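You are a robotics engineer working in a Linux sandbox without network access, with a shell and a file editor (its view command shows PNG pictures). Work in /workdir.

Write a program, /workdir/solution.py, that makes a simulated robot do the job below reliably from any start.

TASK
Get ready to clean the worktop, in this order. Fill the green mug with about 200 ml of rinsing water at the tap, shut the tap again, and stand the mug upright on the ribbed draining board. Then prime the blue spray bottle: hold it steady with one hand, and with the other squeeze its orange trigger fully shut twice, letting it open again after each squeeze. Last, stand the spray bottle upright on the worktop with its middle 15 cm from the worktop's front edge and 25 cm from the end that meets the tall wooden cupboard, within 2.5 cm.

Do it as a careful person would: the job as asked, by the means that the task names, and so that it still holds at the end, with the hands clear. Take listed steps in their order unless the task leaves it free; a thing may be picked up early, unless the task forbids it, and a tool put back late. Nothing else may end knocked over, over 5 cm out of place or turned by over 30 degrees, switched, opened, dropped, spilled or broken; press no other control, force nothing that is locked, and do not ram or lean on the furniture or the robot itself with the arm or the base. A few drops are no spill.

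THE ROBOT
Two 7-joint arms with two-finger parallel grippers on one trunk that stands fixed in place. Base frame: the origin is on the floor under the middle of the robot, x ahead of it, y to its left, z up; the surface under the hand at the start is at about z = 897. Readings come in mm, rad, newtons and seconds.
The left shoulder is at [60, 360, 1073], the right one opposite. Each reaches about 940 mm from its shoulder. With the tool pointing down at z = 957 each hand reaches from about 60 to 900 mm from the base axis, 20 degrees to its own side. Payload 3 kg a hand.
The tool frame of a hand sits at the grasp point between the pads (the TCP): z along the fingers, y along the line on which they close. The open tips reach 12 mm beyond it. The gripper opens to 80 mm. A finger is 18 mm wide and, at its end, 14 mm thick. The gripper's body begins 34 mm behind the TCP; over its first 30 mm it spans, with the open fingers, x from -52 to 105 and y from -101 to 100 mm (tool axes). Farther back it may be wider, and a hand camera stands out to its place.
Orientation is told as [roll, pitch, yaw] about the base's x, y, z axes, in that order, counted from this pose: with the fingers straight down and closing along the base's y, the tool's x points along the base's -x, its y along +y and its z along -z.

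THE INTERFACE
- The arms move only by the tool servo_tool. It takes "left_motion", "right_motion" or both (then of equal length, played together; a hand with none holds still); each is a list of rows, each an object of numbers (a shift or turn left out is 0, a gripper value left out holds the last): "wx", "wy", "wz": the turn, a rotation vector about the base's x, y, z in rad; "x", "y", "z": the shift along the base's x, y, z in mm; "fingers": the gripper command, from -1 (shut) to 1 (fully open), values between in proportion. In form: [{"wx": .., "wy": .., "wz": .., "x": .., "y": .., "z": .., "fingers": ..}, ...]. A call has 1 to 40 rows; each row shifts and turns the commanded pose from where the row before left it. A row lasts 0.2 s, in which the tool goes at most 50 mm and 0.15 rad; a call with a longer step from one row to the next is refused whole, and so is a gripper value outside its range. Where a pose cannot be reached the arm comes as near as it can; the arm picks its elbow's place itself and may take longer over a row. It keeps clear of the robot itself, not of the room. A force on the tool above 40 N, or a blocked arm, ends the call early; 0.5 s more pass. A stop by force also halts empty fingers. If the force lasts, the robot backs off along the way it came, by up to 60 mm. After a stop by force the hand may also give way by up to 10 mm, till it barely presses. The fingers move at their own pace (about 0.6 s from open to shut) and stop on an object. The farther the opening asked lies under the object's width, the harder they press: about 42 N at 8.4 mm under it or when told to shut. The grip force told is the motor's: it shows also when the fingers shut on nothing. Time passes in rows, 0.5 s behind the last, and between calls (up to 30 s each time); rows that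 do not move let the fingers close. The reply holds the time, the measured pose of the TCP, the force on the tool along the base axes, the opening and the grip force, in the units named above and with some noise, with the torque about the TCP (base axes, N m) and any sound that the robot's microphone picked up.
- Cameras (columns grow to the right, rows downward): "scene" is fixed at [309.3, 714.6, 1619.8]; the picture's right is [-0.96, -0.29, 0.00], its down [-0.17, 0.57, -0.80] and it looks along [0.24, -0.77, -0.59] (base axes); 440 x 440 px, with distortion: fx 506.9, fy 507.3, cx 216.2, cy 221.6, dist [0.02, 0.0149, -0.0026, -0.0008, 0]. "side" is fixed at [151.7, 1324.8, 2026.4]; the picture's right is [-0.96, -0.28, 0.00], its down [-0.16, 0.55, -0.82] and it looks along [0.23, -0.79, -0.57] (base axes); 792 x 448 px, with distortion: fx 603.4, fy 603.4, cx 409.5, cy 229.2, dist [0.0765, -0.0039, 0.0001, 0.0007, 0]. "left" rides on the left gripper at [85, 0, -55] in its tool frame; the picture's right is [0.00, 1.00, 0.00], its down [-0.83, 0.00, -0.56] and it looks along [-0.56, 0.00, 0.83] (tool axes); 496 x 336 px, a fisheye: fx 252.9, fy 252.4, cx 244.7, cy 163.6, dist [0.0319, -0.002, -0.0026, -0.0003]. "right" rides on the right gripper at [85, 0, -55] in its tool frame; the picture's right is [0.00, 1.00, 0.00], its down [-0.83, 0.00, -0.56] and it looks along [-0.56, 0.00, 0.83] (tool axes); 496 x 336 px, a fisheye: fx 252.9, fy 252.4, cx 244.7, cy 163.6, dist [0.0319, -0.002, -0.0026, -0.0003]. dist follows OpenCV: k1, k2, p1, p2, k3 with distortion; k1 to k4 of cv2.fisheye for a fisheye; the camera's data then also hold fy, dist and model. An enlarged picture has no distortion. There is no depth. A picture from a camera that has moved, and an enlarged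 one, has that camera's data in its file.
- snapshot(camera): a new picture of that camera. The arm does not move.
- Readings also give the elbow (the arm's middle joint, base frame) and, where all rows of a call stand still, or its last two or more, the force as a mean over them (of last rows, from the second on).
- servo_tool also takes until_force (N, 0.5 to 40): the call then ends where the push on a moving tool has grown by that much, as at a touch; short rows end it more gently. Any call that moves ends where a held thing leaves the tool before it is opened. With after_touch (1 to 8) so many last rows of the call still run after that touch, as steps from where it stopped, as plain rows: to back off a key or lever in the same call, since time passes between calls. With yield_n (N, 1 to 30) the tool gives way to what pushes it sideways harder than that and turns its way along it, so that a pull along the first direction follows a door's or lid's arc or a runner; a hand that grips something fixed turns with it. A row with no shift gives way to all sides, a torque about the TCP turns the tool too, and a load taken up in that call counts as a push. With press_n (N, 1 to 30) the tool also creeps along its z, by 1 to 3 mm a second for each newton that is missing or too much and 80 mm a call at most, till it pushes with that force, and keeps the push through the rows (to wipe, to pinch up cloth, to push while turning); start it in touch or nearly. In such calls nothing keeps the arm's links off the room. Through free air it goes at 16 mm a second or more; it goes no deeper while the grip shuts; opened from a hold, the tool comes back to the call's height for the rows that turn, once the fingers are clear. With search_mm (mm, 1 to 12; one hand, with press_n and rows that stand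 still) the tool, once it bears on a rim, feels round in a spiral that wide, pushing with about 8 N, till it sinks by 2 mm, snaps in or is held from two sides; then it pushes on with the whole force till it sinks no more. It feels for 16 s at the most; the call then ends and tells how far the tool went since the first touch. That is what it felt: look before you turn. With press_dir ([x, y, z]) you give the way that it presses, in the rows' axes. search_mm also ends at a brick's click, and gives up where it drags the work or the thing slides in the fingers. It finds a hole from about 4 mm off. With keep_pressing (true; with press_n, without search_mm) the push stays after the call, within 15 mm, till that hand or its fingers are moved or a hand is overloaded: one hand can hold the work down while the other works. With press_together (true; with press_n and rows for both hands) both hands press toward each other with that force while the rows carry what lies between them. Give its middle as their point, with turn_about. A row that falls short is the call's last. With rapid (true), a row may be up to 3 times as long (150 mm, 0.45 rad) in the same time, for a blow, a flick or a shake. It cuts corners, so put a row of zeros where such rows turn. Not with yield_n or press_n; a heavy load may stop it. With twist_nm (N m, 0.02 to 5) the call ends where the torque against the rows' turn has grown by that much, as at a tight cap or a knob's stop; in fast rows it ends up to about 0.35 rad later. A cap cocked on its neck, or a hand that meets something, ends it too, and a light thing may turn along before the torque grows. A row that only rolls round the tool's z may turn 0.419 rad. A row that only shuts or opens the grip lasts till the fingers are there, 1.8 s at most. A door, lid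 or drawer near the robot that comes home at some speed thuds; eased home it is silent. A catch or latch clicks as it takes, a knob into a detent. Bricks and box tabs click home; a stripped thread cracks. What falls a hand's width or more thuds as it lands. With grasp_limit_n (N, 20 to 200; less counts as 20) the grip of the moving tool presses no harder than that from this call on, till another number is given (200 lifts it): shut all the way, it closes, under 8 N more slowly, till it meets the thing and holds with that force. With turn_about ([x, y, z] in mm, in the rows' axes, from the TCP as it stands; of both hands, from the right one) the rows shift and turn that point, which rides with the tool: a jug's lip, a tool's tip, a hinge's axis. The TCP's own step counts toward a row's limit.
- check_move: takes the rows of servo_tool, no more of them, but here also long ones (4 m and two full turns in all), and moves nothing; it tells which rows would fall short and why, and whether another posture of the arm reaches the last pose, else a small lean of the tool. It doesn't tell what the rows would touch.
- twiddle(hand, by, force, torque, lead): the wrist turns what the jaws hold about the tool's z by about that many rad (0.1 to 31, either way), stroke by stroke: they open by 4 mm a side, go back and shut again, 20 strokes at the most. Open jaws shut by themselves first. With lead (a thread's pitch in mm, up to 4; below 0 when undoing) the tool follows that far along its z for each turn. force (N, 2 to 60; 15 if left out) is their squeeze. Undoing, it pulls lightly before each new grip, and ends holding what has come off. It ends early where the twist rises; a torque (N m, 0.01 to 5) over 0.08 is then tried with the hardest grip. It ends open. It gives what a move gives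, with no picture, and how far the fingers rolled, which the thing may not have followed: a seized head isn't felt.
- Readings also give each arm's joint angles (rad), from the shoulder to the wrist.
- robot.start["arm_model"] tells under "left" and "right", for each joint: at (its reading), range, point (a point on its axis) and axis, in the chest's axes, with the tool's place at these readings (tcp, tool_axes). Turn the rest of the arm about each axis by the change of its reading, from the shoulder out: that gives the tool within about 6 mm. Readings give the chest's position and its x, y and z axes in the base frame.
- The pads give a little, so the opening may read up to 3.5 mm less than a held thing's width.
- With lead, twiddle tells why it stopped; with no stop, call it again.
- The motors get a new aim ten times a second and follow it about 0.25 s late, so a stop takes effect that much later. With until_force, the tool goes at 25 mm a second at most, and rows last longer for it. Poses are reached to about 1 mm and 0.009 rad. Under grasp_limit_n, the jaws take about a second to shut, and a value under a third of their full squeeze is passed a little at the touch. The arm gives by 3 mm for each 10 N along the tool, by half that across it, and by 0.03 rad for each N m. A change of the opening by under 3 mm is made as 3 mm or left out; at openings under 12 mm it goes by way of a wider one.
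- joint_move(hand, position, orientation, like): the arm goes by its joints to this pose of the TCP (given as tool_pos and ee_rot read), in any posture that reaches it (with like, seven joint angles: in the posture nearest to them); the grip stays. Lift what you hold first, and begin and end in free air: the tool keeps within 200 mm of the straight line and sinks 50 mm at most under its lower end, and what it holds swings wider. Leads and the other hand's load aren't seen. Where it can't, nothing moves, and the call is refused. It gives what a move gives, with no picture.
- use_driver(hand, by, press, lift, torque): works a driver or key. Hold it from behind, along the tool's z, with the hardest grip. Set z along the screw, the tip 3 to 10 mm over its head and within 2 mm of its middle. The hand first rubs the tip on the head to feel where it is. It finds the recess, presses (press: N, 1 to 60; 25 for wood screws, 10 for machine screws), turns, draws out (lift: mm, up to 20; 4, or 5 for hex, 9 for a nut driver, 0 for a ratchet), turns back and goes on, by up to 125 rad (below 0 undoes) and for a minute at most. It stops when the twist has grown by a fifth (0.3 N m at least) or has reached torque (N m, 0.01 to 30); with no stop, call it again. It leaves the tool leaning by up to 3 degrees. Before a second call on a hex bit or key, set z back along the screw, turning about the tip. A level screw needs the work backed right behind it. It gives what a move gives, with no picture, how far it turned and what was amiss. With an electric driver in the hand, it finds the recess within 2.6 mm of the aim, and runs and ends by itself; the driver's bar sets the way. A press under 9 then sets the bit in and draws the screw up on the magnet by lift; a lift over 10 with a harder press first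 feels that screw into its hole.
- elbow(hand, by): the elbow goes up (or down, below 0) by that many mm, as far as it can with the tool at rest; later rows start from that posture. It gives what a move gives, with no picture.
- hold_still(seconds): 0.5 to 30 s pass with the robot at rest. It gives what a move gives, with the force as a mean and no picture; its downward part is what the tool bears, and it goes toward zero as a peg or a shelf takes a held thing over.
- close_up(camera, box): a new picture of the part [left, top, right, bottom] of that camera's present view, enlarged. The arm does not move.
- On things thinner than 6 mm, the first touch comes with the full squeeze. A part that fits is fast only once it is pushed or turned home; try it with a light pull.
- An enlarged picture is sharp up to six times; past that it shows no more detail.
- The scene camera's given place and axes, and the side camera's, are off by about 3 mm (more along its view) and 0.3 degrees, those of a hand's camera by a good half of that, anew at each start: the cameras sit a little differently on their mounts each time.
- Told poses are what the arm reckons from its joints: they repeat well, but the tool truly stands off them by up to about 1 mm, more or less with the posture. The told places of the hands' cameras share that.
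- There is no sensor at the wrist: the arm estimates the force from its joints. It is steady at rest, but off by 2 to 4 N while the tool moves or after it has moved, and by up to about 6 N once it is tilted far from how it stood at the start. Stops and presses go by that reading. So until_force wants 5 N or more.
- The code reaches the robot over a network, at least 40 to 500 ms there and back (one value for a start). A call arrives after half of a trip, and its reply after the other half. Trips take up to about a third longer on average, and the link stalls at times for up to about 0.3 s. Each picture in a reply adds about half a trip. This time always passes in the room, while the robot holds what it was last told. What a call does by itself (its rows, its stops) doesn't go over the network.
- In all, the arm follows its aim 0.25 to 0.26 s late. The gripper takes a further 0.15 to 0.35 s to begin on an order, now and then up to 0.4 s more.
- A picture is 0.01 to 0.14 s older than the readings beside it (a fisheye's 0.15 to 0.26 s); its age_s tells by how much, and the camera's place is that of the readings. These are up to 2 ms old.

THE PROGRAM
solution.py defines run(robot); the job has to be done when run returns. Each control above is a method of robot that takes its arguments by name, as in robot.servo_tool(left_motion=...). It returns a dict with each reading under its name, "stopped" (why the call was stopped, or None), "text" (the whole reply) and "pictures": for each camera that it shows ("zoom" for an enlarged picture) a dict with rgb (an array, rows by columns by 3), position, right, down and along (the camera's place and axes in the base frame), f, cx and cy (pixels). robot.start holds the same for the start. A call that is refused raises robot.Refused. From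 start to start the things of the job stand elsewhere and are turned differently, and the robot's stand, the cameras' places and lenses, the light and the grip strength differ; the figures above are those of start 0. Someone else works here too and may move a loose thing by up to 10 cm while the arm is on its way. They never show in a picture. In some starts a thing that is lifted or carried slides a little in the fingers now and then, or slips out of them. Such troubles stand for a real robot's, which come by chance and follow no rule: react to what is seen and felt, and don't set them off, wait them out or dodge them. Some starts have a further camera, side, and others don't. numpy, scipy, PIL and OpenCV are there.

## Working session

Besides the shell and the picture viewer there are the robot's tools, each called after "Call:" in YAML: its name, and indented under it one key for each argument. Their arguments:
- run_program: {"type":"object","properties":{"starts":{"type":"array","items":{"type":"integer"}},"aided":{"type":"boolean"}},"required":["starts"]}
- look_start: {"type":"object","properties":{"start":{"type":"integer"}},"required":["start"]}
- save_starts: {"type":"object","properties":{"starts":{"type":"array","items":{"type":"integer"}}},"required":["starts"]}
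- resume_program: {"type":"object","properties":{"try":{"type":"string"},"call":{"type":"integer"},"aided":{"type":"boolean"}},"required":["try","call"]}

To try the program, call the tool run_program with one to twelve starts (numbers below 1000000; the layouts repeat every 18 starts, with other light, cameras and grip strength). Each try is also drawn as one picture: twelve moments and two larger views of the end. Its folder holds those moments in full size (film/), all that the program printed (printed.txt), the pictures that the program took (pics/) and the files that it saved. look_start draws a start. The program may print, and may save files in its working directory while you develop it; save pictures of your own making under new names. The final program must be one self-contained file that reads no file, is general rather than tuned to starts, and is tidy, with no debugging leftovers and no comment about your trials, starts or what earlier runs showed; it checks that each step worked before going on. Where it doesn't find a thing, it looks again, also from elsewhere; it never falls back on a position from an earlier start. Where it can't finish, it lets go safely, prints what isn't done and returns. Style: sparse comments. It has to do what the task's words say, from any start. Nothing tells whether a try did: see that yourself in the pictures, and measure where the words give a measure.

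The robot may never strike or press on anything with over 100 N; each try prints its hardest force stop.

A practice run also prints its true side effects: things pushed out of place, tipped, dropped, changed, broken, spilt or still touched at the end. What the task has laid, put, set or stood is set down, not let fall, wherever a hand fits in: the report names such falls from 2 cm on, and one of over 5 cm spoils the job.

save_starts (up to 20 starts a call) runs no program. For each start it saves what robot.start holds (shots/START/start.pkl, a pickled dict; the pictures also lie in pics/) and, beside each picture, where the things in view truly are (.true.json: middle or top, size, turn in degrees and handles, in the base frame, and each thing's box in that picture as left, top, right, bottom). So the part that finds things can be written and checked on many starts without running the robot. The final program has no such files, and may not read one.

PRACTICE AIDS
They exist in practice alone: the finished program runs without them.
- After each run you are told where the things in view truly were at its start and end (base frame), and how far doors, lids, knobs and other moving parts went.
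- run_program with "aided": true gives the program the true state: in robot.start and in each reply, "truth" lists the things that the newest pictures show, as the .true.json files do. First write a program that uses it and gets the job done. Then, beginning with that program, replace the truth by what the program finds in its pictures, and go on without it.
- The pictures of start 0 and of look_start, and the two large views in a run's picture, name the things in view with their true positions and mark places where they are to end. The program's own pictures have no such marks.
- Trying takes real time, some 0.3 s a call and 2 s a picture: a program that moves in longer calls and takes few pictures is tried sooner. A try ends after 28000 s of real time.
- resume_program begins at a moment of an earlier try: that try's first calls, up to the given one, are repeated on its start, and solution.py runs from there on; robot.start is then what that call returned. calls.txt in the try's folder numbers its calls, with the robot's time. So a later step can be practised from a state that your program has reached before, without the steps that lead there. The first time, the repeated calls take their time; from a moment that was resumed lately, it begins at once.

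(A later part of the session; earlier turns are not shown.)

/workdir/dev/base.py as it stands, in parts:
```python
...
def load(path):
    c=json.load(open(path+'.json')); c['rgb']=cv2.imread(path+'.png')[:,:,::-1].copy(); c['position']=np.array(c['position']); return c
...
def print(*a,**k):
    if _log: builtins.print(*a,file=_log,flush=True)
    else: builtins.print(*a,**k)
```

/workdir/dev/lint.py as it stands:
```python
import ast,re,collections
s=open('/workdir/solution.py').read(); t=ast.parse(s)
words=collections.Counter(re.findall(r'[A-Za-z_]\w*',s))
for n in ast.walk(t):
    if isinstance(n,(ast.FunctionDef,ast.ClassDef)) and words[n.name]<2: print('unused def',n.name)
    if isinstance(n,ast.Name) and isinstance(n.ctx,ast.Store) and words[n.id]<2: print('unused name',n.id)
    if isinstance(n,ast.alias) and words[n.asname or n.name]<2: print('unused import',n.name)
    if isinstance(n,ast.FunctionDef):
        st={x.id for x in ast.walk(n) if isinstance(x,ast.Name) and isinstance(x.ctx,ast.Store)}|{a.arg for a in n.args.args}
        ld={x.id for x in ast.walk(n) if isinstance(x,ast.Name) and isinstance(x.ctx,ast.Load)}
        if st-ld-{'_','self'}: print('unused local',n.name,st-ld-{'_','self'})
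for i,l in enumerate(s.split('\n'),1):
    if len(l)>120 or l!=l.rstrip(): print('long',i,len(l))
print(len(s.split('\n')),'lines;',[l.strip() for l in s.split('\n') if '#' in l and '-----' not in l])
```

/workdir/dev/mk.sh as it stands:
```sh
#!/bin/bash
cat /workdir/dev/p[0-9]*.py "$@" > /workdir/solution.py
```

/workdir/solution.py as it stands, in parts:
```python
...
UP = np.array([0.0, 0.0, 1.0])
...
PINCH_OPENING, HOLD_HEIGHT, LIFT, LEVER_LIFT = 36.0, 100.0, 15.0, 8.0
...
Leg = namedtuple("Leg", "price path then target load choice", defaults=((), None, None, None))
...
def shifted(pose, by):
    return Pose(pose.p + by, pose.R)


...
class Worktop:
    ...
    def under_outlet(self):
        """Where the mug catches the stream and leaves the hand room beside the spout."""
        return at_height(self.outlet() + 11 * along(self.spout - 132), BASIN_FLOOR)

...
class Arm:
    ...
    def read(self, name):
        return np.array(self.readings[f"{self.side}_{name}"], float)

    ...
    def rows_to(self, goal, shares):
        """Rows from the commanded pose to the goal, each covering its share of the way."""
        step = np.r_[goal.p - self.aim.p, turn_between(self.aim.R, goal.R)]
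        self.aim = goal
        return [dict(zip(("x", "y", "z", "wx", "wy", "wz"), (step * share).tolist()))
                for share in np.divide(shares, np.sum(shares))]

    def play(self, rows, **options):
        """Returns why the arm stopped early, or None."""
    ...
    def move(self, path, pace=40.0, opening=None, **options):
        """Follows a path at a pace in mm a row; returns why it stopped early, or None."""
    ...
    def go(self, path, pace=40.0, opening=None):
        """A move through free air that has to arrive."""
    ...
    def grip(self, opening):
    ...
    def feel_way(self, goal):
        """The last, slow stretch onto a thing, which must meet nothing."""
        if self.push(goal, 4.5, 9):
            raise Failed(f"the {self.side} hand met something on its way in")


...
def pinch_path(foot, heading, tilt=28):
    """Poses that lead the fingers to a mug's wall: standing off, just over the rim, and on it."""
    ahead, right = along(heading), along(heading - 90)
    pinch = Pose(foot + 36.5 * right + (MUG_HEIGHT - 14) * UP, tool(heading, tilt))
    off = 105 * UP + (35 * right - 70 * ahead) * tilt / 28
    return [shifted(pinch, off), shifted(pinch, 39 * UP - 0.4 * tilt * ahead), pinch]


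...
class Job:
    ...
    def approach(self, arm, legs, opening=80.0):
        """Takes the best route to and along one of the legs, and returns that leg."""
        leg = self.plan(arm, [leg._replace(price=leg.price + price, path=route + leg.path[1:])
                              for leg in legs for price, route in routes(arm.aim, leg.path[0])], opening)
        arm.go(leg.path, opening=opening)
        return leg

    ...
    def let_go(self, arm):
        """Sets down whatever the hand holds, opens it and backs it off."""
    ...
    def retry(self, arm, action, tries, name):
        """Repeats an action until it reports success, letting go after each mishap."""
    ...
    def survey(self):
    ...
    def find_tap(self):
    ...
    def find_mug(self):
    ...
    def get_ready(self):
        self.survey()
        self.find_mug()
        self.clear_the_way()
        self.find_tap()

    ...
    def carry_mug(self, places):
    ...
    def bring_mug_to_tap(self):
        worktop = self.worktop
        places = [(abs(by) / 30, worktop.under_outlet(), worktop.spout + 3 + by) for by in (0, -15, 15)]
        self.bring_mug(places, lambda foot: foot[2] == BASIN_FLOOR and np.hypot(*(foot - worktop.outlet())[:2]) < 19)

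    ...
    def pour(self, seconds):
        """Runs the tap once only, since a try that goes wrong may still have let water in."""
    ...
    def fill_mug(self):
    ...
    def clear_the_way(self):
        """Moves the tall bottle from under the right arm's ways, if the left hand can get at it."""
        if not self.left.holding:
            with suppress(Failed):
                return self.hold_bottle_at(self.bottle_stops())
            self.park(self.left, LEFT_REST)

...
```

View /workdir/view/w015.png

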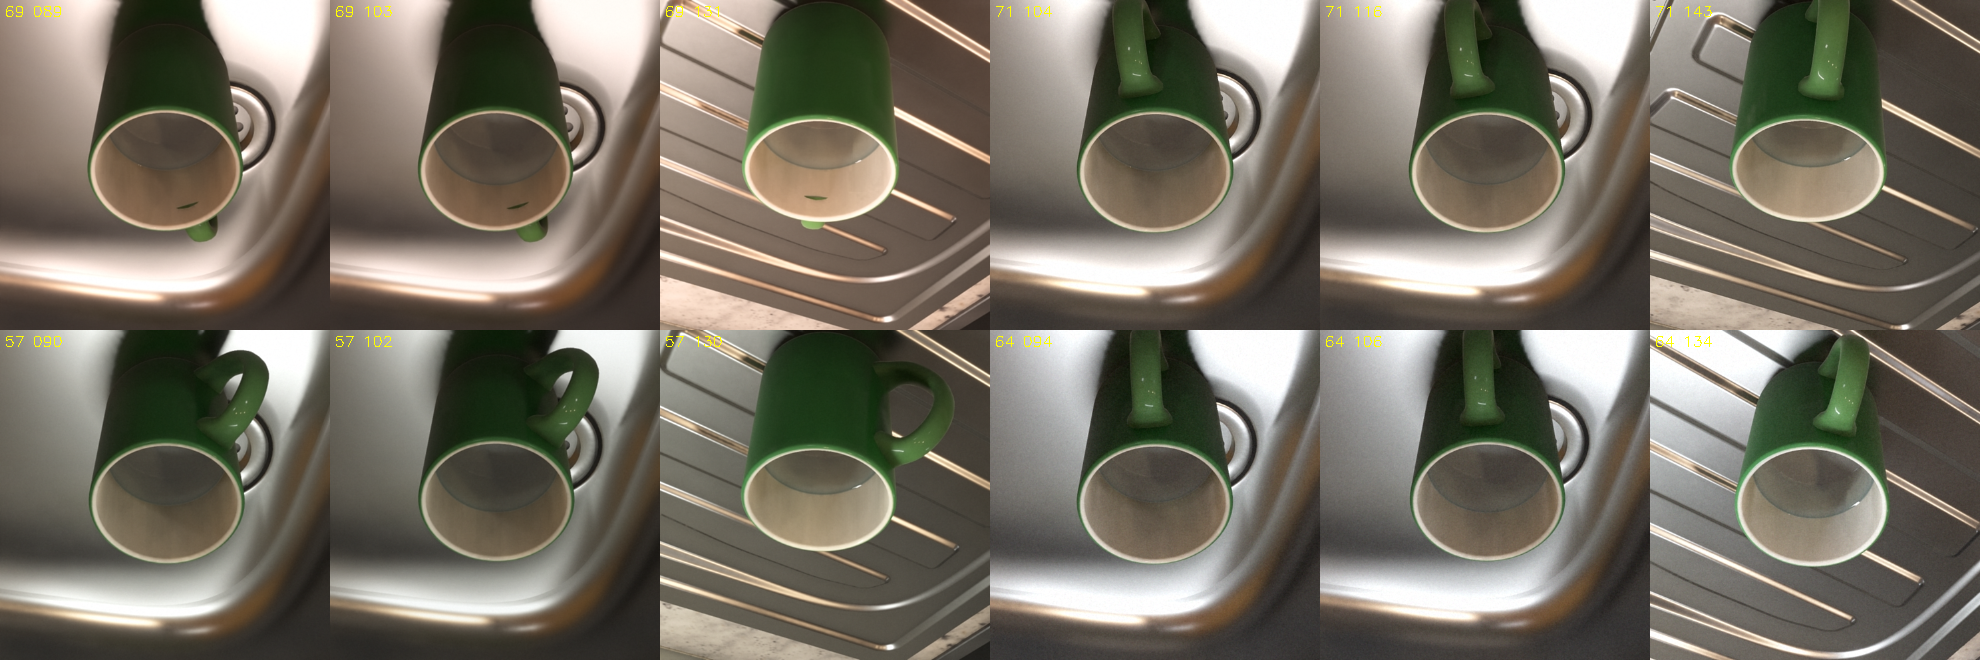

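```bash
cd /workdir; cat > dev/x_weigh2.py <<'EOF'


def run(robot):
    job = Job(robot); arm = job.right
    job.survey(); job.find_mug(); job.clear_the_way(); job.find_tap(); job.bring_mug_to_tap()
    def cycles(n):
        base, f = arm.aim, []
        arm.move([shifted(base, 20 * UP)], 5)
        for _ in range(n):
            for dz in (28, 20, 12, 20):
                arm.play(arm.rows_to(shifted(base, dz * UP), [1]) + [{}] * 5)
                f.append(arm.read("contact_force")[2])
        arm.move([base], 3)
        return np.array(f)
    def weigh(n):
        heading = job.worktop.spout + 3
        path = pinch_path(job.mug.p, heading)
        job.approach(arm, [Leg(0, path[:1], [Leg(0, path[1:], target=job.mug)])], PINCH_OPENING)
        arm.go(path[1:2], 25); arm.feel_way(path[2])
        a = cycles(n // 2); arm.grip(0); b = cycles(n); arm.grip(PINCH_OPENING); c = cycles(n // 2)
        arm.go(path[1::-1], 20)
        g = lambda x: round(-x.mean() / 9.81e-3)
        se = np.sqrt(b.reshape(-1, 4).mean(1).var() / n + np.r_[a, c].reshape(-1, 4).mean(1).var() / n) / 9.81e-3
        print("level", round(job.water, 1), "weight g", g(b) - g(np.r_[a, c]), "+-", round(se), "parts", g(a), g(b), g(c), flush=True)
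    weigh(30)
    job.fill_mug()
    weigh(30)
    job.pour(3.2); job.bring_mug_to_tap()
    weigh(30)
EOF
dev/mk.sh dev/x_weigh2.py; python -c "import ast;ast.parse(open('/workdir/solution.py').read())"
```

```text
(no output)
```

Call:
run_program:
  starts: [22,24,29,30]
  aided: true

```text
start 22: the program ran to its end; ended at 1721 s after 852 calls; force stops 0; side effects: spray is still touched; picture: runs/016_start22/film.png
truly, at the start (base frame, mm): mug middle [400.0, -83.0, 947.0], turned -125.0 degrees; draining board top [760.0, 175.0, 892.0], turned -90.0 degrees; spray bottle middle [442.0, 119.0, 1035.0], turned 90.0 degrees; spray bottle trigger middle [442.0, 83.0, 1125.0], turned to -0.0 degrees (shut 0.0, open 20.0); worktop middle [675.0, 648.0, 881.0], turned -90.0 degrees; cooker hood high fan button middle [604.0, 386.0, 1562.0], slid to -0.0 (shut 0.0, open 2.0); front ring knob middle [613.0, 491.0, 913.0], turned to 0.0 degrees (shut 0.0, open 270.0); tap lever middle [897.0, -39.0, 1041.0], turned to -0.0 degrees (shut 0.0, open 28.0); tap spout middle [881.0, -73.0, 971.0], turned to 45.0 degrees (shut 0.0, open 62.0); saucepan lid middle [813.0, 483.0, 1019.0], turned 125.0 degrees; cooker hood low fan button middle [604.0, 421.0, 1562.0], slid to -0.0 (shut 0.0, open 2.0); tap temperature dome middle [929.0, -36.0, 1018.0], turned to 0.0 degrees (shut -45.0, open 45.0); saucepan middle [765.0, 551.0, 953.0], turned 125.0 degrees
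truly, at the end (base frame, mm): mug middle [753.0, -191.0, 803.0], turned -150.0 degrees; draining board top [760.0, 175.0, 892.0], turned -90.0 degrees; spray bottle middle [465.0, 358.0, 1035.0], turned 89.0 degrees; spray bottle trigger middle [465.0, 321.0, 1125.0], turned to -0.0 degrees (shut 0.0, open 20.0); worktop middle [675.0, 648.0, 881.0], turned -90.0 degrees; front ring knob middle [613.0, 491.0, 913.0], turned to 0.0 degrees (shut 0.0, open 270.0); tap spout middle [881.0, -73.0, 971.0], turned to 45.0 degrees (shut 0.0, open 62.0); back ring knob middle [613.0, 611.0, 913.0], turned to 0.0 degrees (shut 0.0, open 270.0); tap lever middle [897.0, -38.0, 1041.0], turned to 0.0 degrees (shut 0.0, open 28.0); sink plug middle [1058.0, -300.0, 926.0], turned -90.0 degrees; soap dish middle [1058.0, -256.0, 913.0], turned -90.0 degrees; washing-up liquid bottle middle [1058.0, -237.0, 979.0], turned -96.0 degrees; tap temperature dome middle [929.0, -36.0, 1018.0], turned to -1.2 degrees (shut -45.0, open 45.0); pump collar middle [1058.0, -237.0, 990.0], turned -96.0 degrees; washing-up liquid pump middle [1052.0, -235.0, 1080.0], slid to -0.0 (shut 0.0, open 7.0); sink caddy middle [1061.0, -101.0, 965.0], turned -90.0 degrees
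truly, parts that move: spray bottle trigger turns from 0 (shut) to 20 (open) degrees: -0 at the start, -0 to -0 on the way, -0 at the end; cooker hood high fan button slides from 0 (shut) to 2 (open) mm: -0 at the start, -0 to -0 on the way, -0 at the end; front ring knob turns from 0 (shut) to 270 (open) degrees: 0 at the start, 0 to 0 on the way, 0 at the end; tap lever turns from 0 (shut) to 28 (open) degrees: -0 at the start, -0 to 7.2 on the way, 0 at the end; tap spout turns from 0 (shut) to 62 (open) degrees: 45 at the start, 45 to 45 on the way, 45 at the end; cooker hood low fan button slides from 0 (shut) to 2 (open) mm: -0 at the start, -0 to -0 on the way, -0 at the end; tap temperature dome turns from -45 (shut) to 45 (open) degrees: 0 at the start, -1.6 to 0 on the way, -1.2 at the end; back ring knob turns from 0 (shut) to 270 (open) degrees: 0 at the start, 0 to 0 on the way, 0 at the end
level 0.0 weight g 312 +- 12 parts -93 216 -99
level 204.9 weight g 484 +- 12 parts -53 417 -81
level 297.9 weight g 573 +- 13 parts -68 515 -48

start 24: the program crashed; ended at 119 s after 68 calls; force stops 0; side effects: spray is still touched; mug is still touched; picture: runs/016_start24/film.png
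truly, at the start (base frame, mm): mug middle [373.0, -97.0, 947.0], turned -122.0 degrees; draining board top [760.0, 225.0, 892.0], turned -90.0 degrees; spray bottle middle [431.0, 78.0, 1035.0], turned 90.0 degrees; spray bottle trigger middle [431.0, 42.0, 1125.0], turned to -0.0 degrees (shut 0.0, open 20.0); worktop middle [675.0, 699.0, 881.0], turned -90.0 degrees; cooker hood high fan button middle [604.0, 437.0, 1562.0], slid to -0.0 (shut 0.0, open 2.0)
truly, at the end (base frame, mm): mug middle [718.0, -229.0, 803.0], turned -149.0 degrees; draining board top [760.0, 225.0, 892.0], turned -90.0 degrees; spray bottle middle [463.0, 355.0, 1035.0], turned 88.0 degrees; spray bottle trigger middle [461.0, 319.0, 1125.0], turned to -0.0 degrees (shut 0.0, open 20.0); worktop middle [675.0, 699.0, 881.0], turned -90.0 degrees; tap spout middle [881.0, -22.0, 971.0], turned to 45.0 degrees (shut 0.0, open 62.0); front ring knob middle [613.0, 541.0, 913.0], turned to 0.0 degrees (shut 0.0, open 270.0); tap lever middle [897.0, 11.0, 1041.0], turned to -0.0 degrees (shut 0.0, open 28.0); tap temperature dome middle [929.0, 14.0, 1018.0], turned to 0.0 degrees (shut -45.0, open 45.0); soap dish middle [1058.0, -206.0, 913.0], turned -90.0 degrees; sink plug middle [1058.0, -250.0, 926.0], turned -90.0 degrees; washing-up liquid bottle middle [1058.0, -187.0, 979.0], turned -96.0 degrees; dishwasher program dial middle [263.0, 487.0, 782.0], turned to 0.0 degrees (shut 0.0, open 240.0); sink caddy middle [1061.0, -51.0, 965.0], turned -90.0 degrees; back ring knob middle [613.0, 661.0, 913.0], turned to 0.0 degrees (shut 0.0, open 270.0); pump collar middle [1058.0, -187.0, 990.0], turned -96.0 degrees
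truly, parts that move: spray bottle trigger turns from 0 (shut) to 20 (open) degrees: -0 at the start, -0 to -0 on the way, -0 at the end; cooker hood high fan button slides from 0 (shut) to 2 (open) mm: -0 at the start, -0 to -0 on the way, -0 at the end; front ring knob turns from 0 (shut) to 270 (open) degrees: 0 at the start, 0 to 0 on the way, 0 at the end; dishwasher program dial turns from 0 (shut) to 240 (open) degrees: 0 at the start, 0 to 0 on the way, 0 at the end; back ring knob turns from 0 (shut) to 270 (open) degrees: 0 at the start, 0 to 0 on the way, 0 at the end; tap lever turns from 0 (shut) to 28 (open) degrees: -0 at the start, -0 to -0 on the way, -0 at the end; tap spout turns from 0 (shut) to 62 (open) degrees: 45 at the start, 45 to 45 on the way, 45 at the end; tap temperature dome turns from -45 (shut) to 45 (open) degrees: 0 at the start, 0 to 0 on the way, 0 at the end
Traceback (most recent call last):
  File "solution.py", line 1371, in run
    weigh(30)
    ~~~~~^^^^
  File "solution.py", line 1365, in weigh
    arm.go(path[1:2], 25); arm.feel_way(path[2])
                           ~~~~~~~~~~~~^^^^^^^^^
  File "solution.py", line 720, in feel_way
    raise Failed(f"the {self.side} hand met something on its way in")
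<run_path>.Failed: the right hand met something on its way in

start 29: the program crashed; ended at 1093 s after 597 calls; force stops 0; side effects: spray is still touched; picture: runs/016_start29/film.png
truly, at the start (base frame, mm): mug middle [342.0, -27.0, 947.0], turned -78.0 degrees; draining board top [760.0, 225.0, 892.0], turned -90.0 degrees; spray bottle middle [467.0, 279.0, 1035.0], turned 90.0 degrees; spray bottle trigger middle [467.0, 243.0, 1125.0], turned to -0.0 degrees (shut 0.0, open 20.0); worktop middle [675.0, 699.0, 881.0], turned -90.0 degrees; cooker hood high fan button middle [604.0, 437.0, 1562.0], slid to -0.0 (shut 0.0, open 2.0); cooker hood low fan button middle [604.0, 472.0, 1562.0], slid to -0.0 (shut 0.0, open 2.0); saucepan lid middle [813.0, 533.0, 1019.0], turned 125.0 degrees; cooker hood light button middle [604.0, 522.0, 1562.0], slid to -0.0 (shut 0.0, open 2.0); front ring knob middle [613.0, 541.0, 913.0], turned to 0.0 degrees (shut 0.0, open 270.0); tap lever middle [897.0, 11.0, 1041.0], turned to -0.0 degrees (shut 0.0, open 28.0)
truly, at the end (base frame, mm): mug middle [757.0, -143.0, 803.0], turned -122.0 degrees; draining board top [760.0, 225.0, 892.0], turned -90.0 degrees; spray bottle middle [463.0, 358.0, 1035.0], turned 89.0 degrees; spray bottle trigger middle [462.0, 322.0, 1125.0], turned to -0.0 degrees (shut 0.0, open 20.0); worktop middle [675.0, 699.0, 881.0], turned -90.0 degrees; front ring knob middle [613.0, 541.0, 913.0], turned to 0.0 degrees (shut 0.0, open 270.0); tap spout middle [881.0, -22.0, 971.0], turned to 45.0 degrees (shut 0.0, open 62.0); tap lever middle [897.0, 12.0, 1041.0], turned to 0.0 degrees (shut 0.0, open 28.0); tap temperature dome middle [929.0, 14.0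, 1018.0], turned to -0.8 degrees (shut -45.0, open 45.0); back ring knob middle [613.0, 661.0, 913.0], turned to 0.0 degrees (shut 0.0, open 270.0); saucepan lid middle [813.0, 533.0, 1019.0], turned 125.0 degrees; saucepan middle [765.0, 601.0, 953.0], turned 125.0 degrees; washing-up liquid pump middle [1052.0, -184.0, 1080.0], slid to -0.0 (shut 0.0, open 7.0); pump collar middle [1058.0, -187.0, 990.0], turned -96.0 degrees; washing-up liquid bottle middle [1058.0, -187.0, 979.0], turned -96.0 degrees; sponge middle [1070.0, -75.0, 1018.0]
truly, parts that move: spray bottle trigger turns from 0 (shut) to 20 (open) degrees: -0 at the start, -0 to -0 on the way, -0 at the end; cooker hood high fan button slides from 0 (shut) to 2 (open) mm: -0 at the start, -0 to -0 on the way, -0 at the end; cooker hood low fan button slides from 0 (shut) to 2 (open) mm: -0 at the start, -0 to -0 on the way, -0 at the end; cooker hood light button slides from 0 (shut) to 2 (open) mm: -0 at the start, -0 to -0 on the way, -0 at the end; front ring knob turns from 0 (shut) to 270 (open) degrees: 0 at the start, 0 to 0 on the way, 0 at the end; tap lever turns from 0 (shut) to 28 (open) degrees: -0 at the start, -0 to 7.1 on the way, 0 at the end; back ring knob turns from 0 (shut) to 270 (open) degrees: 0 at the start, 0 to 0 on the way, 0 at the end; tap spout turns from 0 (shut) to 62 (open) degrees: 45 at the start, 45 to 45 on the way, 45 at the end
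level 0.0 weight g 300 +- 10 parts 59 376 93
level 198.0 weight g 455 +- 15 parts 156 583 101
Traceback (most recent call last):
  File "solution.py", line 1375, in run
    weigh(30)
    ~~~~~^^^^
  File "solution.py", line 1364, in weigh
    job.approach(arm, [Leg(0, path[:1], [Leg(0, path[1:], target=job.mug)])], PINCH_OPENING)
    ~~~~~~~~~~~~^^^^^^^^^^^^^^^^^^^^^^^^^^^^^^^^^^^^^^^^^^^^^^^^^^^^^^^^^^^^^^^^^^^^^^^^^^^^
  File "solution.py", line 862, in approach
    leg = self.plan(arm, [leg._replace(price=leg.price + price, path=route + leg.path[1:])
  File "solution.py", line 858, in plan
    raise Failed(f"the {arm.side} arm has no clear way")
<run_path>.Failed: the right arm has no clear way

start 30: the program crashed; ended at 1324 s after 614 calls; force stops 0; side effects: spray is still touched; picture: runs/016_start30/film.png
truly, at the start (base frame, mm): mug middle [401.0, -171.0, 947.0], turned 12.0 degrees; draining board top [760.0, 175.0, 892.0], turned -90.0 degrees; spray bottle middle [447.0, 112.0, 1035.0], turned 90.0 degrees; worktop middle [675.0, 648.0, 881.0], turned -90.0 degrees; cooker hood high fan button middle [604.0, 386.0, 1562.0], slid to -0.0 (shut 0.0, open 2.0); cooker hood low fan button middle [604.0, 421.0, 1562.0], slid to -0.0 (shut 0.0, open 2.0); cooker hood light button middle [604.0, 471.0, 1562.0], slid to -0.0 (shut 0.0, open 2.0); saucepan lid middle [813.0, 483.0, 1019.0], turned 125.0 degrees; front ring knob middle [613.0, 491.0, 913.0], turned to 0.0 degrees (shut 0.0, open 270.0)
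truly, at the end (base frame, mm): mug middle [758.0, -187.0, 803.0], turned -121.0 degrees; draining board top [760.0, 175.0, 892.0], turned -90.0 degrees; spray bottle middle [462.0, 358.0, 1035.0], turned 89.0 degrees; spray bottle trigger middle [462.0, 321.0, 1125.0], turned to -0.0 degrees (shut 0.0, open 20.0); worktop middle [675.0, 648.0, 881.0], turned -90.0 degrees; front ring knob middle [613.0, 491.0, 913.0], turned to 0.0 degrees (shut 0.0, open 270.0); tap spout middle [881.0, -73.0, 971.0], turned to 45.0 degrees (shut 0.0, open 62.0); tap lever middle [897.0, -39.0, 1041.0], turned to 0.0 degrees (shut 0.0, open 28.0); back ring knob middle [613.0, 611.0, 913.0], turned to 0.0 degrees (shut 0.0, open 270.0); tap temperature dome middle [929.0, -36.0, 1018.0], turned to -0.1 degrees (shut -45.0, open 45.0); saucepan middle [765.0, 551.0, 953.0], turned 125.0 degrees; saucepan lid middle [813.0, 483.0, 1019.0], turned 125.0 degrees; pump collar middle [1058.0, -237.0, 990.0], turned -96.0 degrees; washing-up liquid bottle middle [1058.0, -237.0, 979.0], turned -96.0 degrees; sponge middle [1070.0, -126.0, 1018.0]; sink caddy middle [1061.0, -101.0, 965.0], turned -90.0 degrees
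truly, parts that move: cooker hood high fan button slides from 0 (shut) to 2 (open) mm: -0 at the start, -0 to -0 on the way, -0 at the end; cooker hood low fan button slides from 0 (shut) to 2 (open) mm: -0 at the start, -0 to -0 on the way, -0 at the end; cooker hood light button slides from 0 (shut) to 2 (open) mm: -0 at the start, -0 to -0 on the way, -0 at the end; front ring knob turns from 0 (shut) to 270 (open) degrees: 0 at the start, 0 to 0 on the way, 0 at the end; spray bottle trigger turns from 0 (shut) to 20 (open) degrees: -0 at the start, -0 to -0 on the way, -0 at the end; back ring knob turns from 0 (shut) to 270 (open) degrees: 0 at the start, 0 to 0 on the way, 0 at the end; tap lever turns from 0 (shut) to 28 (open) degrees: -0 at the start, -0 to 7.3 on the way, 0 at the end; tap spout turns from 0 (shut) to 62 (open) degrees: 45 at the start, 45 to 45 on the way, 45 at the end
Trouble with the spray bottle: the left hand did not arrive (stopped in row 13 (left hand): the held thing left the tool; the commanded pose is now the measured one).
level 0.0 weight g 289 +- 10 parts -17 270 -22
level 206.9 weight g 496 +- 11 parts -39 480 7
Traceback (most recent call last):
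  File "solution.py", line 1375, in run
    weigh(30)
    ~~~~~^^^^
  File "solution.py", line 1364, in weigh
    job.approach(arm, [Leg(0, path[:1], [Leg(0, path[1:], target=job.mug)])], PINCH_OPENING)
    ~~~~~~~~~~~~^^^^^^^^^^^^^^^^^^^^^^^^^^^^^^^^^^^^^^^^^^^^^^^^^^^^^^^^^^^^^^^^^^^^^^^^^^^^
  File "solution.py", line 862, in approach
    leg = self.plan(arm, [leg._replace(price=leg.price + price, path=route + leg.path[1:])
  File "solution.py", line 858, in plan
    raise Failed(f"the {arm.side} arm has no clear way")
<run_path>.Failed: the right arm has no clear way
```

```bash
cd /workdir; python - <<'EOF'
import json,glob
f=glob.glob('/workdir/shots/0/pics/*right*.true.json')[0]
d=json.load(open(f)); d=d if isinstance(d,list) else d.get('things',d)
for t in d:
    if 'mug' in str(t): print(t)
EOF
cat > dev/x_weigh2.py <<'EOF'


def run(robot):
    job = Job(robot); arm = job.right
    job.get_ready(); job.bring_mug_to_tap()
    def cycles(n):
        base, f = arm.aim, []
        arm.move([shifted(base, 18 * UP)], 5)
        for _ in range(n):
            for dz in (24, 18, 12, 18):
                arm.play(arm.rows_to(shifted(base, dz * UP), [1]) + [{}] * 4)
                f.append(arm.read("contact_force")[2])
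        arm.move([base], 3)
        return -np.mean(f) / 9.81e-3
    carry = job.carry
    def weighing(a, path):
        d = []
        for _ in range(10):
            b = cycles(5); arm.grip(PINCH_OPENING); d.append(b - cycles(5)); arm.grip(0)
        print("level", round(job.water, 1), "weight g", round(np.mean(d)), "+-", round(np.std(d, ddof=1) / np.sqrt(len(d))), "median", round(np.median(d)), flush=True)
        carry(a, path)
    def weigh():
        w = job.worktop
        places = [(abs(by) / 30, w.under_outlet(), w.spout + 3 + by) for by in (0, -15, 15)]
        job.carry = weighing
        job.retry(arm, lambda: job.find_mug() or job.carry_mug(places) or True, 3, "mug")
        job.carry = carry
        job.bring_mug_to_tap()
    weigh()
    job.fill_mug()
    weigh()
    job.pour(3.0); job.bring_mug_to_tap()
    weigh()
    print("level", round(job.water, 1))
    job.let_go(job.left)
EOF
dev/mk.sh dev/x_weigh2.py; python -c "import ast;ast.parse(open('/workdir/solution.py').read())"
```

```text
{'name': 'mug', 'centre': [378.0, -236.0, 947.0], 'size': [116.0, 78.0, 95.0], 'yaw': -123.0, 'tilt': 0, 'foot_top_z': [900.0, 995.0], 'handles': [[349.0, -281.0, 955.0]], 'box': [273, -67, 372, 9]}
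```

Call:
run_program:
  starts: [22,23,25,29,30]
  aided: true

```text
start 22: the program ran to its end; ended at 2829 s after 1550 calls; force stops 0; side effects: none; picture: runs/017_start22/film.png
truly, at the start (base frame, mm): mug middle [400.0, -83.0, 947.0], turned -125.0 degrees; draining board top [760.0, 175.0, 892.0], turned -90.0 degrees; spray bottle middle [442.0, 119.0, 1035.0], turned 90.0 degrees; spray bottle trigger middle [442.0, 83.0, 1125.0], turned to -0.0 degrees (shut 0.0, open 20.0); worktop middle [675.0, 648.0, 881.0], turned -90.0 degrees; cooker hood high fan button middle [604.0, 386.0, 1562.0], slid to -0.0 (shut 0.0, open 2.0); front ring knob middle [613.0, 491.0, 913.0], turned to 0.0 degrees (shut 0.0, open 270.0); tap lever middle [897.0, -39.0, 1041.0], turned to -0.0 degrees (shut 0.0, open 28.0); tap spout middle [881.0, -73.0, 971.0], turned to 45.0 degrees (shut 0.0, open 62.0); saucepan lid middle [813.0, 483.0, 1019.0], turned 125.0 degrees; cooker hood low fan button middle [604.0, 421.0, 1562.0], slid to -0.0 (shut 0.0, open 2.0); tap temperature dome middle [929.0, -36.0, 1018.0], turned to 0.0 degrees (shut -45.0, open 45.0); saucepan middle [765.0, 551.0, 953.0], turned 125.0 degrees
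truly, at the end (base frame, mm): mug middle [740.0, -191.0, 803.0], turned -140.0 degrees; draining board top [760.0, 175.0, 892.0], turned -90.0 degrees; spray bottle middle [465.0, 358.0, 1035.0], turned 90.0 degrees; spray bottle trigger middle [465.0, 321.0, 1125.0], turned to -0.0 degrees (shut 0.0, open 20.0); worktop middle [675.0, 648.0, 881.0], turned -90.0 degrees; front ring knob middle [613.0, 491.0, 913.0], turned to 0.0 degrees (shut 0.0, open 270.0); back ring knob middle [613.0, 611.0, 913.0], turned to 0.0 degrees (shut 0.0, open 270.0); tap spout middle [881.0, -73.0, 971.0], turned to 45.0 degrees (shut 0.0, open 62.0); tap lever middle [897.0, -38.0, 1041.0], turned to 0.0 degrees (shut 0.0, open 28.0); tap temperature dome middle [929.0, -36.0, 1018.0], turned to -1.3 degrees (shut -45.0, open 45.0); saucepan middle [765.0, 551.0, 953.0], turned 125.0 degrees; saucepan lid middle [813.0, 483.0, 1019.0], turned 125.0 degrees; dirty cereal bowl middle [600.0, 825.0, 934.0], turned -90.0 degrees; washing-up liquid pump middle [1052.0, -235.0, 1080.0], slid to -0.0 (shut 0.0, open 7.0); pump collar middle [1058.0, -237.0, 990.0], turned -96.0 degrees; washing-up liquid bottle middle [1058.0, -237.0, 979.0], turned -96.0 degrees
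truly, parts that move: spray bottle trigger turns from 0 (shut) to 20 (open) degrees: -0 at the start, -0 to -0 on the way, -0 at the end; cooker hood high fan button slides from 0 (shut) to 2 (open) mm: -0 at the start, -0 to -0 on the way, -0 at the end; front ring knob turns from 0 (shut) to 270 (open) degrees: 0 at the start, 0 to 0 on the way, 0 at the end; tap lever turns from 0 (shut) to 28 (open) degrees: -0 at the start, -0 to 7.4 on the way, 0 at the end; tap spout turns from 0 (shut) to 62 (open) degrees: 45 at the start, 45 to 45 on the way, 45 at the end; cooker hood low fan button slides from 0 (shut) to 2 (open) mm: -0 at the start, -0 to -0 on the way, -0 at the end; tap temperature dome turns from -45 (shut) to 45 (open) degrees: 0 at the start, -2 to 0 on the way, -1.3 at the end; back ring knob turns from 0 (shut) to 270 (open) degrees: 0 at the start, 0 to 0 on the way, 0 at the end
Trouble with the mug: it does not stand where it stood.
level 0.0 weight g 301 +- 9 median 304
level 210.8 weight g 493 +- 9 median 491
level 293.0 weight g 580 +- 8 median 586
level 293.0

start 23: the program ran to its end; ended at 3098 s after 1550 calls; force stops 0; side effects: none; picture: runs/017_start23/film.png
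truly, at the start (base frame, mm): mug middle [452.0, -132.0, 947.0], turned -19.0 degrees; draining board top [760.0, 225.0, 892.0], turned -90.0 degrees; spray bottle middle [447.0, 157.0, 1035.0], turned 90.0 degrees; spray bottle trigger middle [447.0, 121.0, 1125.0], turned to -0.0 degrees (shut 0.0, open 20.0); worktop middle [675.0, 699.0, 881.0], turned -90.0 degrees; front ring knob middle [613.0, 541.0, 913.0], turned to 0.0 degrees (shut 0.0, open 270.0); saucepan lid middle [813.0, 533.0, 1019.0], turned 125.0 degrees; tap lever middle [897.0, 11.0, 1041.0], turned to -0.0 degrees (shut 0.0, open 28.0); tap spout middle [881.0, -22.0, 971.0], turned to 45.0 degrees (shut 0.0, open 62.0)
truly, at the end (base frame, mm): mug middle [769.0, -126.0, 803.0], turned 14.0 degrees; draining board top [760.0, 225.0, 892.0], turned -90.0 degrees; spray bottle middle [463.0, 355.0, 1035.0], turned 89.0 degrees; spray bottle trigger middle [463.0, 319.0, 1125.0], turned to -0.0 degrees (shut 0.0, open 20.0); worktop middle [675.0, 699.0, 881.0], turned -90.0 degrees; front ring knob middle [613.0, 541.0, 913.0], turned to 0.0 degrees (shut 0.0, open 270.0); back ring knob middle [613.0, 661.0, 913.0], turned to 0.0 degrees (shut 0.0, open 270.0); tap spout middle [881.0, -22.0, 971.0], turned to 45.0 degrees (shut 0.0, open 62.0); tap lever middle [897.0, 12.0, 1041.0], turned to 0.0 degrees (shut 0.0, open 28.0); tap temperature dome middle [929.0, 14.0, 1018.0], turned to -0.7 degrees (shut -45.0, open 45.0); saucepan lid middle [813.0, 533.0, 1019.0], turned 125.0 degrees; saucepan middle [765.0, 601.0, 953.0], turned 125.0 degrees; washing-up liquid pump middle [1052.0, -184.0, 1080.0], slid to -0.0 (shut 0.0, open 7.0); pump collar middle [1058.0, -187.0, 990.0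], turned -96.0 degrees; washing-up liquid bottle middle [1058.0, -187.0, 979.0], turned -96.0 degrees; sponge middle [1070.0, -75.0, 1018.0]
truly, parts that move: spray bottle trigger turns from 0 (shut) to 20 (open) degrees: -0 at the start, -0 to -0 on the way, -0 at the end; front ring knob turns from 0 (shut) to 270 (open) degrees: 0 at the start, 0 to 0 on the way, 0 at the end; tap lever turns from 0 (shut) to 28 (open) degrees: -0 at the start, -0 to 7.3 on the way, 0 at the end; tap spout turns from 0 (shut) to 62 (open) degrees: 45 at the start, 45 to 45 on the way, 45 at the end; back ring knob turns from 0 (shut) to 270 (open) degrees: 0 at the start, 0 to 0 on the way, 0 at the end; tap temperature dome turns from -45 (shut) to 45 (open) degrees: 0 at the start, -2.2 to 0 on the way, -0.7 at the end; washing-up liquid pump slides from 0 (shut) to 7 (open) mm: -0 at the start, -0 to -0 on the way, -0 at the end
level 0.0 weight g 291 +- 9 median 296
level 207.9 weight g 515 +- 6 median 516
level 300.9 weight g 583 +- 6 median 582
level 299.9

start 25: the program ran to its end; ended at 2764 s after 1550 calls; force stops 0; side effects: none; picture: runs/017_start25/film.png
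truly, at the start (base frame, mm): mug middle [414.0, -239.0, 947.0], turned 75.0 degrees; draining board top [760.0, 225.0, 892.0], turned -90.0 degrees; spray bottle middle [491.0, 161.0, 1035.0], turned 90.0 degrees; spray bottle trigger middle [491.0, 125.0, 1125.0], turned to -0.0 degrees (shut 0.0, open 20.0); worktop middle [675.0, 699.0, 881.0], turned -90.0 degrees; cooker hood high fan button middle [604.0, 437.0, 1562.0], slid to -0.0 (shut 0.0, open 2.0); cooker hood low fan button middle [604.0, 472.0, 1562.0], slid to -0.0 (shut 0.0, open 2.0); cooker hood light button middle [604.0, 522.0, 1562.0], slid to -0.0 (shut 0.0, open 2.0)
truly, at the end (base frame, mm): mug middle [770.0, -135.0, 803.0], turned -12.0 degrees; draining board top [760.0, 225.0, 892.0], turned -90.0 degrees; spray bottle middle [464.0, 357.0, 1035.0], turned 90.0 degrees; spray bottle trigger middle [464.0, 320.0, 1125.0], turned to -0.0 degrees (shut 0.0, open 20.0); worktop middle [675.0, 699.0, 881.0], turned -90.0 degrees; front ring knob middle [613.0, 541.0, 913.0], turned to 0.0 degrees (shut 0.0, open 270.0); back ring knob middle [613.0, 661.0, 913.0], turned to 0.0 degrees (shut 0.0, open 270.0); tap spout middle [881.0, -22.0, 971.0], turned to 45.0 degrees (shut 0.0, open 62.0); tap lever middle [897.0, 12.0, 1041.0], turned to 0.0 degrees (shut 0.0, open 28.0); dishwasher program dial middle [263.0, 487.0, 782.0], turned to 0.0 degrees (shut 0.0, open 240.0); tap temperature dome middle [929.0, 14.0, 1018.0], turned to -1.3 degrees (shut -45.0, open 45.0); saucepan lid middle [813.0, 533.0, 1019.0], turned 125.0 degrees; saucepan middle [765.0, 601.0, 953.0], turned 125.0 degrees; washing-up liquid pump middle [1052.0, -184.0, 1080.0], slid to -0.0 (shut 0.0, open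 7.0); dirty cereal bowl middle [600.0, 875.0, 934.0], turned -90.0 degrees; pump collar middle [1058.0, -187.0, 990.0], turned -96.0 degrees
truly, parts that move: spray bottle trigger turns from 0 (shut) to 20 (open) degrees: -0 at the start, -0 to -0 on the way, -0 at the end; cooker hood high fan button slides from 0 (shut) to 2 (open) mm: -0 at the start, -0 to -0 on the way, -0 at the end; cooker hood low fan button slides from 0 (shut) to 2 (open) mm: -0 at the start, -0 to -0 on the way, -0 at the end; cooker hood light button slides from 0 (shut) to 2 (open) mm: -0 at the start, -0 to -0 on the way, -0 at the end; front ring knob turns from 0 (shut) to 270 (open) degrees: 0 at the start, 0 to 0 on the way, 0 at the end; dishwasher program dial turns from 0 (shut) to 240 (open) degrees: 0 at the start, 0 to 0 on the way, 0 at the end; back ring knob turns from 0 (shut) to 270 (open) degrees: 0 at the start, 0 to 0 on the way, 0 at the end; tap spout turns from 0 (shut) to 62 (open) degrees: 45 at the start, 45 to 45 on the way, 45 at the end
level 0.0 weight g 291 +- 9 median 292
level 204.9 weight g 504 +- 12 median 509
level 289.0 weight g 576 +- 15 median 585
level 289.0

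start 29: the program ran to its end; ended at 2520 s after 1534 calls; force stops 0; side effects: none; picture: runs/017_start29/film.png
truly, at the start (base frame, mm): mug middle [342.0, -27.0, 947.0], turned -78.0 degrees; draining board top [760.0, 225.0, 892.0], turned -90.0 degrees; spray bottle middle [467.0, 279.0, 1035.0], turned 90.0 degrees; spray bottle trigger middle [467.0, 243.0, 1125.0], turned to -0.0 degrees (shut 0.0, open 20.0); worktop middle [675.0, 699.0, 881.0], turned -90.0 degrees; cooker hood high fan button middle [604.0, 437.0, 1562.0], slid to -0.0 (shut 0.0, open 2.0); cooker hood low fan button middle [604.0, 472.0, 1562.0], slid to -0.0 (shut 0.0, open 2.0); saucepan lid middle [813.0, 533.0, 1019.0], turned 125.0 degrees; cooker hood light button middle [604.0, 522.0, 1562.0], slid to -0.0 (shut 0.0, open 2.0); front ring knob middle [613.0, 541.0, 913.0], turned to 0.0 degrees (shut 0.0, open 270.0); tap lever middle [897.0, 11.0, 1041.0], turned to -0.0 degrees (shut 0.0, open 28.0)
truly, at the end (base frame, mm): mug middle [752.0, -149.0, 803.0], turned -92.0 degrees; draining board top [760.0, 225.0, 892.0], turned -90.0 degrees; spray bottle middle [464.0, 359.0, 1035.0], turned 89.0 degrees; spray bottle trigger middle [464.0, 323.0, 1125.0], turned to -0.0 degrees (shut 0.0, open 20.0); worktop middle [675.0, 699.0, 881.0], turned -90.0 degrees; front ring knob middle [613.0, 541.0, 913.0], turned to 0.0 degrees (shut 0.0, open 270.0); back ring knob middle [613.0, 661.0, 913.0], turned to 0.0 degrees (shut 0.0, open 270.0); tap spout middle [881.0, -22.0, 971.0], turned to 45.0 degrees (shut 0.0, open 62.0); tap lever middle [897.0, 12.0, 1041.0], turned to 0.0 degrees (shut 0.0, open 28.0); tap temperature dome middle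 [929.0, 14.0, 1018.0], turned to -1.0 degrees (shut -45.0, open 45.0); saucepan lid middle [813.0, 533.0, 1019.0], turned 125.0 degrees; saucepan middle [765.0, 601.0, 953.0], turned 125.0 degrees; washing-up liquid pump middle [1052.0, -184.0, 1080.0], slid to -0.0 (shut 0.0, open 7.0); dirty cereal bowl middle [600.0, 875.0, 934.0], turned -90.0 degrees; pump collar middle [1058.0, -187.0, 990.0], turned -96.0 degrees; washing-up liquid bottle middle [1058.0, -187.0, 979.0], turned -96.0 degrees
truly, parts that move: spray bottle trigger turns from 0 (shut) to 20 (open) degrees: -0 at the start, -0 to -0 on the way, -0 at the end; cooker hood high fan button slides from 0 (shut) to 2 (open) mm: -0 at the start, -0 to -0 on the way, -0 at the end; cooker hood low fan button slides from 0 (shut) to 2 (open) mm: -0 at the start, -0 to -0 on the way, -0 at the end; cooker hood light button slides from 0 (shut) to 2 (open) mm: -0 at the start, -0 to -0 on the way, -0 at the end; front ring knob turns from 0 (shut) to 270 (open) degrees: 0 at the start, 0 to 0 on the way, 0 at the end; tap lever turns from 0 (shut) to 28 (open) degrees: -0 at the start, -0 to 6.8 on the way, 0 at the end; back ring knob turns from 0 (shut) to 270 (open) degrees: 0 at the start, 0 to 0 on the way, 0 at the end; tap spout turns from 0 (shut) to 62 (open) degrees: 45 at the start, 45 to 45 on the way, 45 at the end
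level 0.0 weight g 286 +- 14 median 296
level 193.0 weight g 476 +- 8 median 480
level 267.2 weight g 481 +- 75 median 553
level 268.2

start 30: the program ran to its end; ended at 3007 s after 1533 calls; force stops 0; side effects: none; picture: runs/017_start30/film.png
truly, at the start (base frame, mm): mug middle [401.0, -171.0, 947.0], turned 12.0 degrees; draining board top [760.0, 175.0, 892.0], turned -90.0 degrees; spray bottle middle [447.0, 112.0, 1035.0], turned 90.0 degrees; worktop middle [675.0, 648.0, 881.0], turned -90.0 degrees; cooker hood high fan button middle [604.0, 386.0, 1562.0], slid to -0.0 (shut 0.0, open 2.0); cooker hood low fan button middle [604.0, 421.0, 1562.0], slid to -0.0 (shut 0.0, open 2.0); cooker hood light button middle [604.0, 471.0, 1562.0], slid to -0.0 (shut 0.0, open 2.0); saucepan lid middle [813.0, 483.0, 1019.0], turned 125.0 degrees; front ring knob middle [613.0, 491.0, 913.0], turned to 0.0 degrees (shut 0.0, open 270.0)
truly, at the end (base frame, mm): mug middle [754.0, -199.0, 803.0], turned -88.0 degrees; draining board top [760.0, 175.0, 892.0], turned -90.0 degrees; spray bottle middle [462.0, 356.0, 1035.0], turned 89.0 degrees; spray bottle trigger middle [462.0, 319.0, 1125.0], turned to -0.0 degrees (shut 0.0, open 20.0); worktop middle [675.0, 648.0, 881.0], turned -90.0 degrees; front ring knob middle [613.0, 491.0, 913.0], turned to 0.0 degrees (shut 0.0, open 270.0); back ring knob middle [613.0, 611.0, 913.0], turned to 0.0 degrees (shut 0.0, open 270.0); tap spout middle [881.0, -73.0, 971.0], turned to 45.0 degrees (shut 0.0, open 62.0); tap lever middle [897.0, -39.0, 1041.0], turned to -0.0 degrees (shut 0.0, open 28.0); tap temperature dome middle [929.0, -36.0, 1018.0], turned to -0.8 degrees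 (shut -45.0, open 45.0); saucepan middle [765.0, 551.0, 953.0], turned 125.0 degrees; saucepan lid middle [813.0, 483.0, 1019.0], turned 125.0 degrees; dirty cereal bowl middle [600.0, 825.0, 934.0], turned -90.0 degrees; washing-up liquid pump middle [1052.0, -235.0, 1080.0], slid to -0.0 (shut 0.0, open 7.0); pump collar middle [1058.0, -237.0, 990.0], turned -96.0 degrees; washing-up liquid bottle middle [1058.0, -237.0, 979.0], turned -96.0 degrees
truly, parts that move: cooker hood high fan button slides from 0 (shut) to 2 (open) mm: -0 at the start, -0 to -0 on the way, -0 at the end; cooker hood low fan button slides from 0 (shut) to 2 (open) mm: -0 at the start, -0 to -0 on the way, -0 at the end; cooker hood light button slides from 0 (shut) to 2 (open) mm: -0 at the start, -0 to -0 on the way, -0 at the end; front ring knob turns from 0 (shut) to 270 (open) degrees: 0 at the start, 0 to 0 on the way, 0 at the end; spray bottle trigger turns from 0 (shut) to 20 (open) degrees: -0 at the start, -0 to -0 on the way, -0 at the end; back ring knob turns from 0 (shut) to 270 (open) degrees: 0 at the start, 0 to 0 on the way, 0 at the end; tap lever turns from 0 (shut) to 28 (open) degrees: -0 at the start, -0 to 7.2 on the way, -0 at the end; tap spout turns from 0 (shut) to 62 (open) degrees: 45 at the start, 45 to 45 on the way, 45 at the end
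level 0.0 weight g 291 +- 10 median 286
level 210.8 weight g 488 +- 29 median 499
level 296.9 weight g 567 +- 21 median 592
level 297.9
```

```bash
cd /workdir; dev/mk.sh; cmp solution.py dev/final_015.py && echo "same as run 015"; cmp solution.py runs/015_start71/solution.py && echo same2; python dev/lint.py | cut -c1-100; grep -n "open(\|pickle\|truth\|import " solution.py; tail -18 solution.py
```

```text
same as run 015
same2
unused def run
1347 lines; ['[[-30, -600, 0], [900, 0, 2400]],       # tall cupboard', '[[350, 815, 1500], [900, 13
5:from collections import namedtuple
6:from contextlib import suppress
7:from functools import partial
8:from heapq import heapify, heappop, heappush
9:from itertools import count
11:import cv2
12:import numpy as np
13:from scipy.optimize import least_squares
14:from scipy.spatial.transform import Rotation

def run(robot):
    job = Job(robot)
    steps = [("find the mug and the tap", job.get_ready),
             ("fill the mug", job.fill_mug),
             ("make sure that the tap is shut", job.check_tap),
             ("stand the mug on the draining board", job.stand_mug_on_drainer),
             ("prime the spray bottle", job.prime_bottle),
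             ("stand the spray bottle in its place", job.place_bottle)]
    try:
        while steps:
            steps[0][1]()
            steps.pop(0)
    except (Failed, robot.Refused) as trouble:
        print(f"Stopping: {trouble}. Not done: {'; '.join(name for name, _ in steps)}.")
        for action in job.stand_down():
            with suppress(Failed, robot.Refused):
                action()
```

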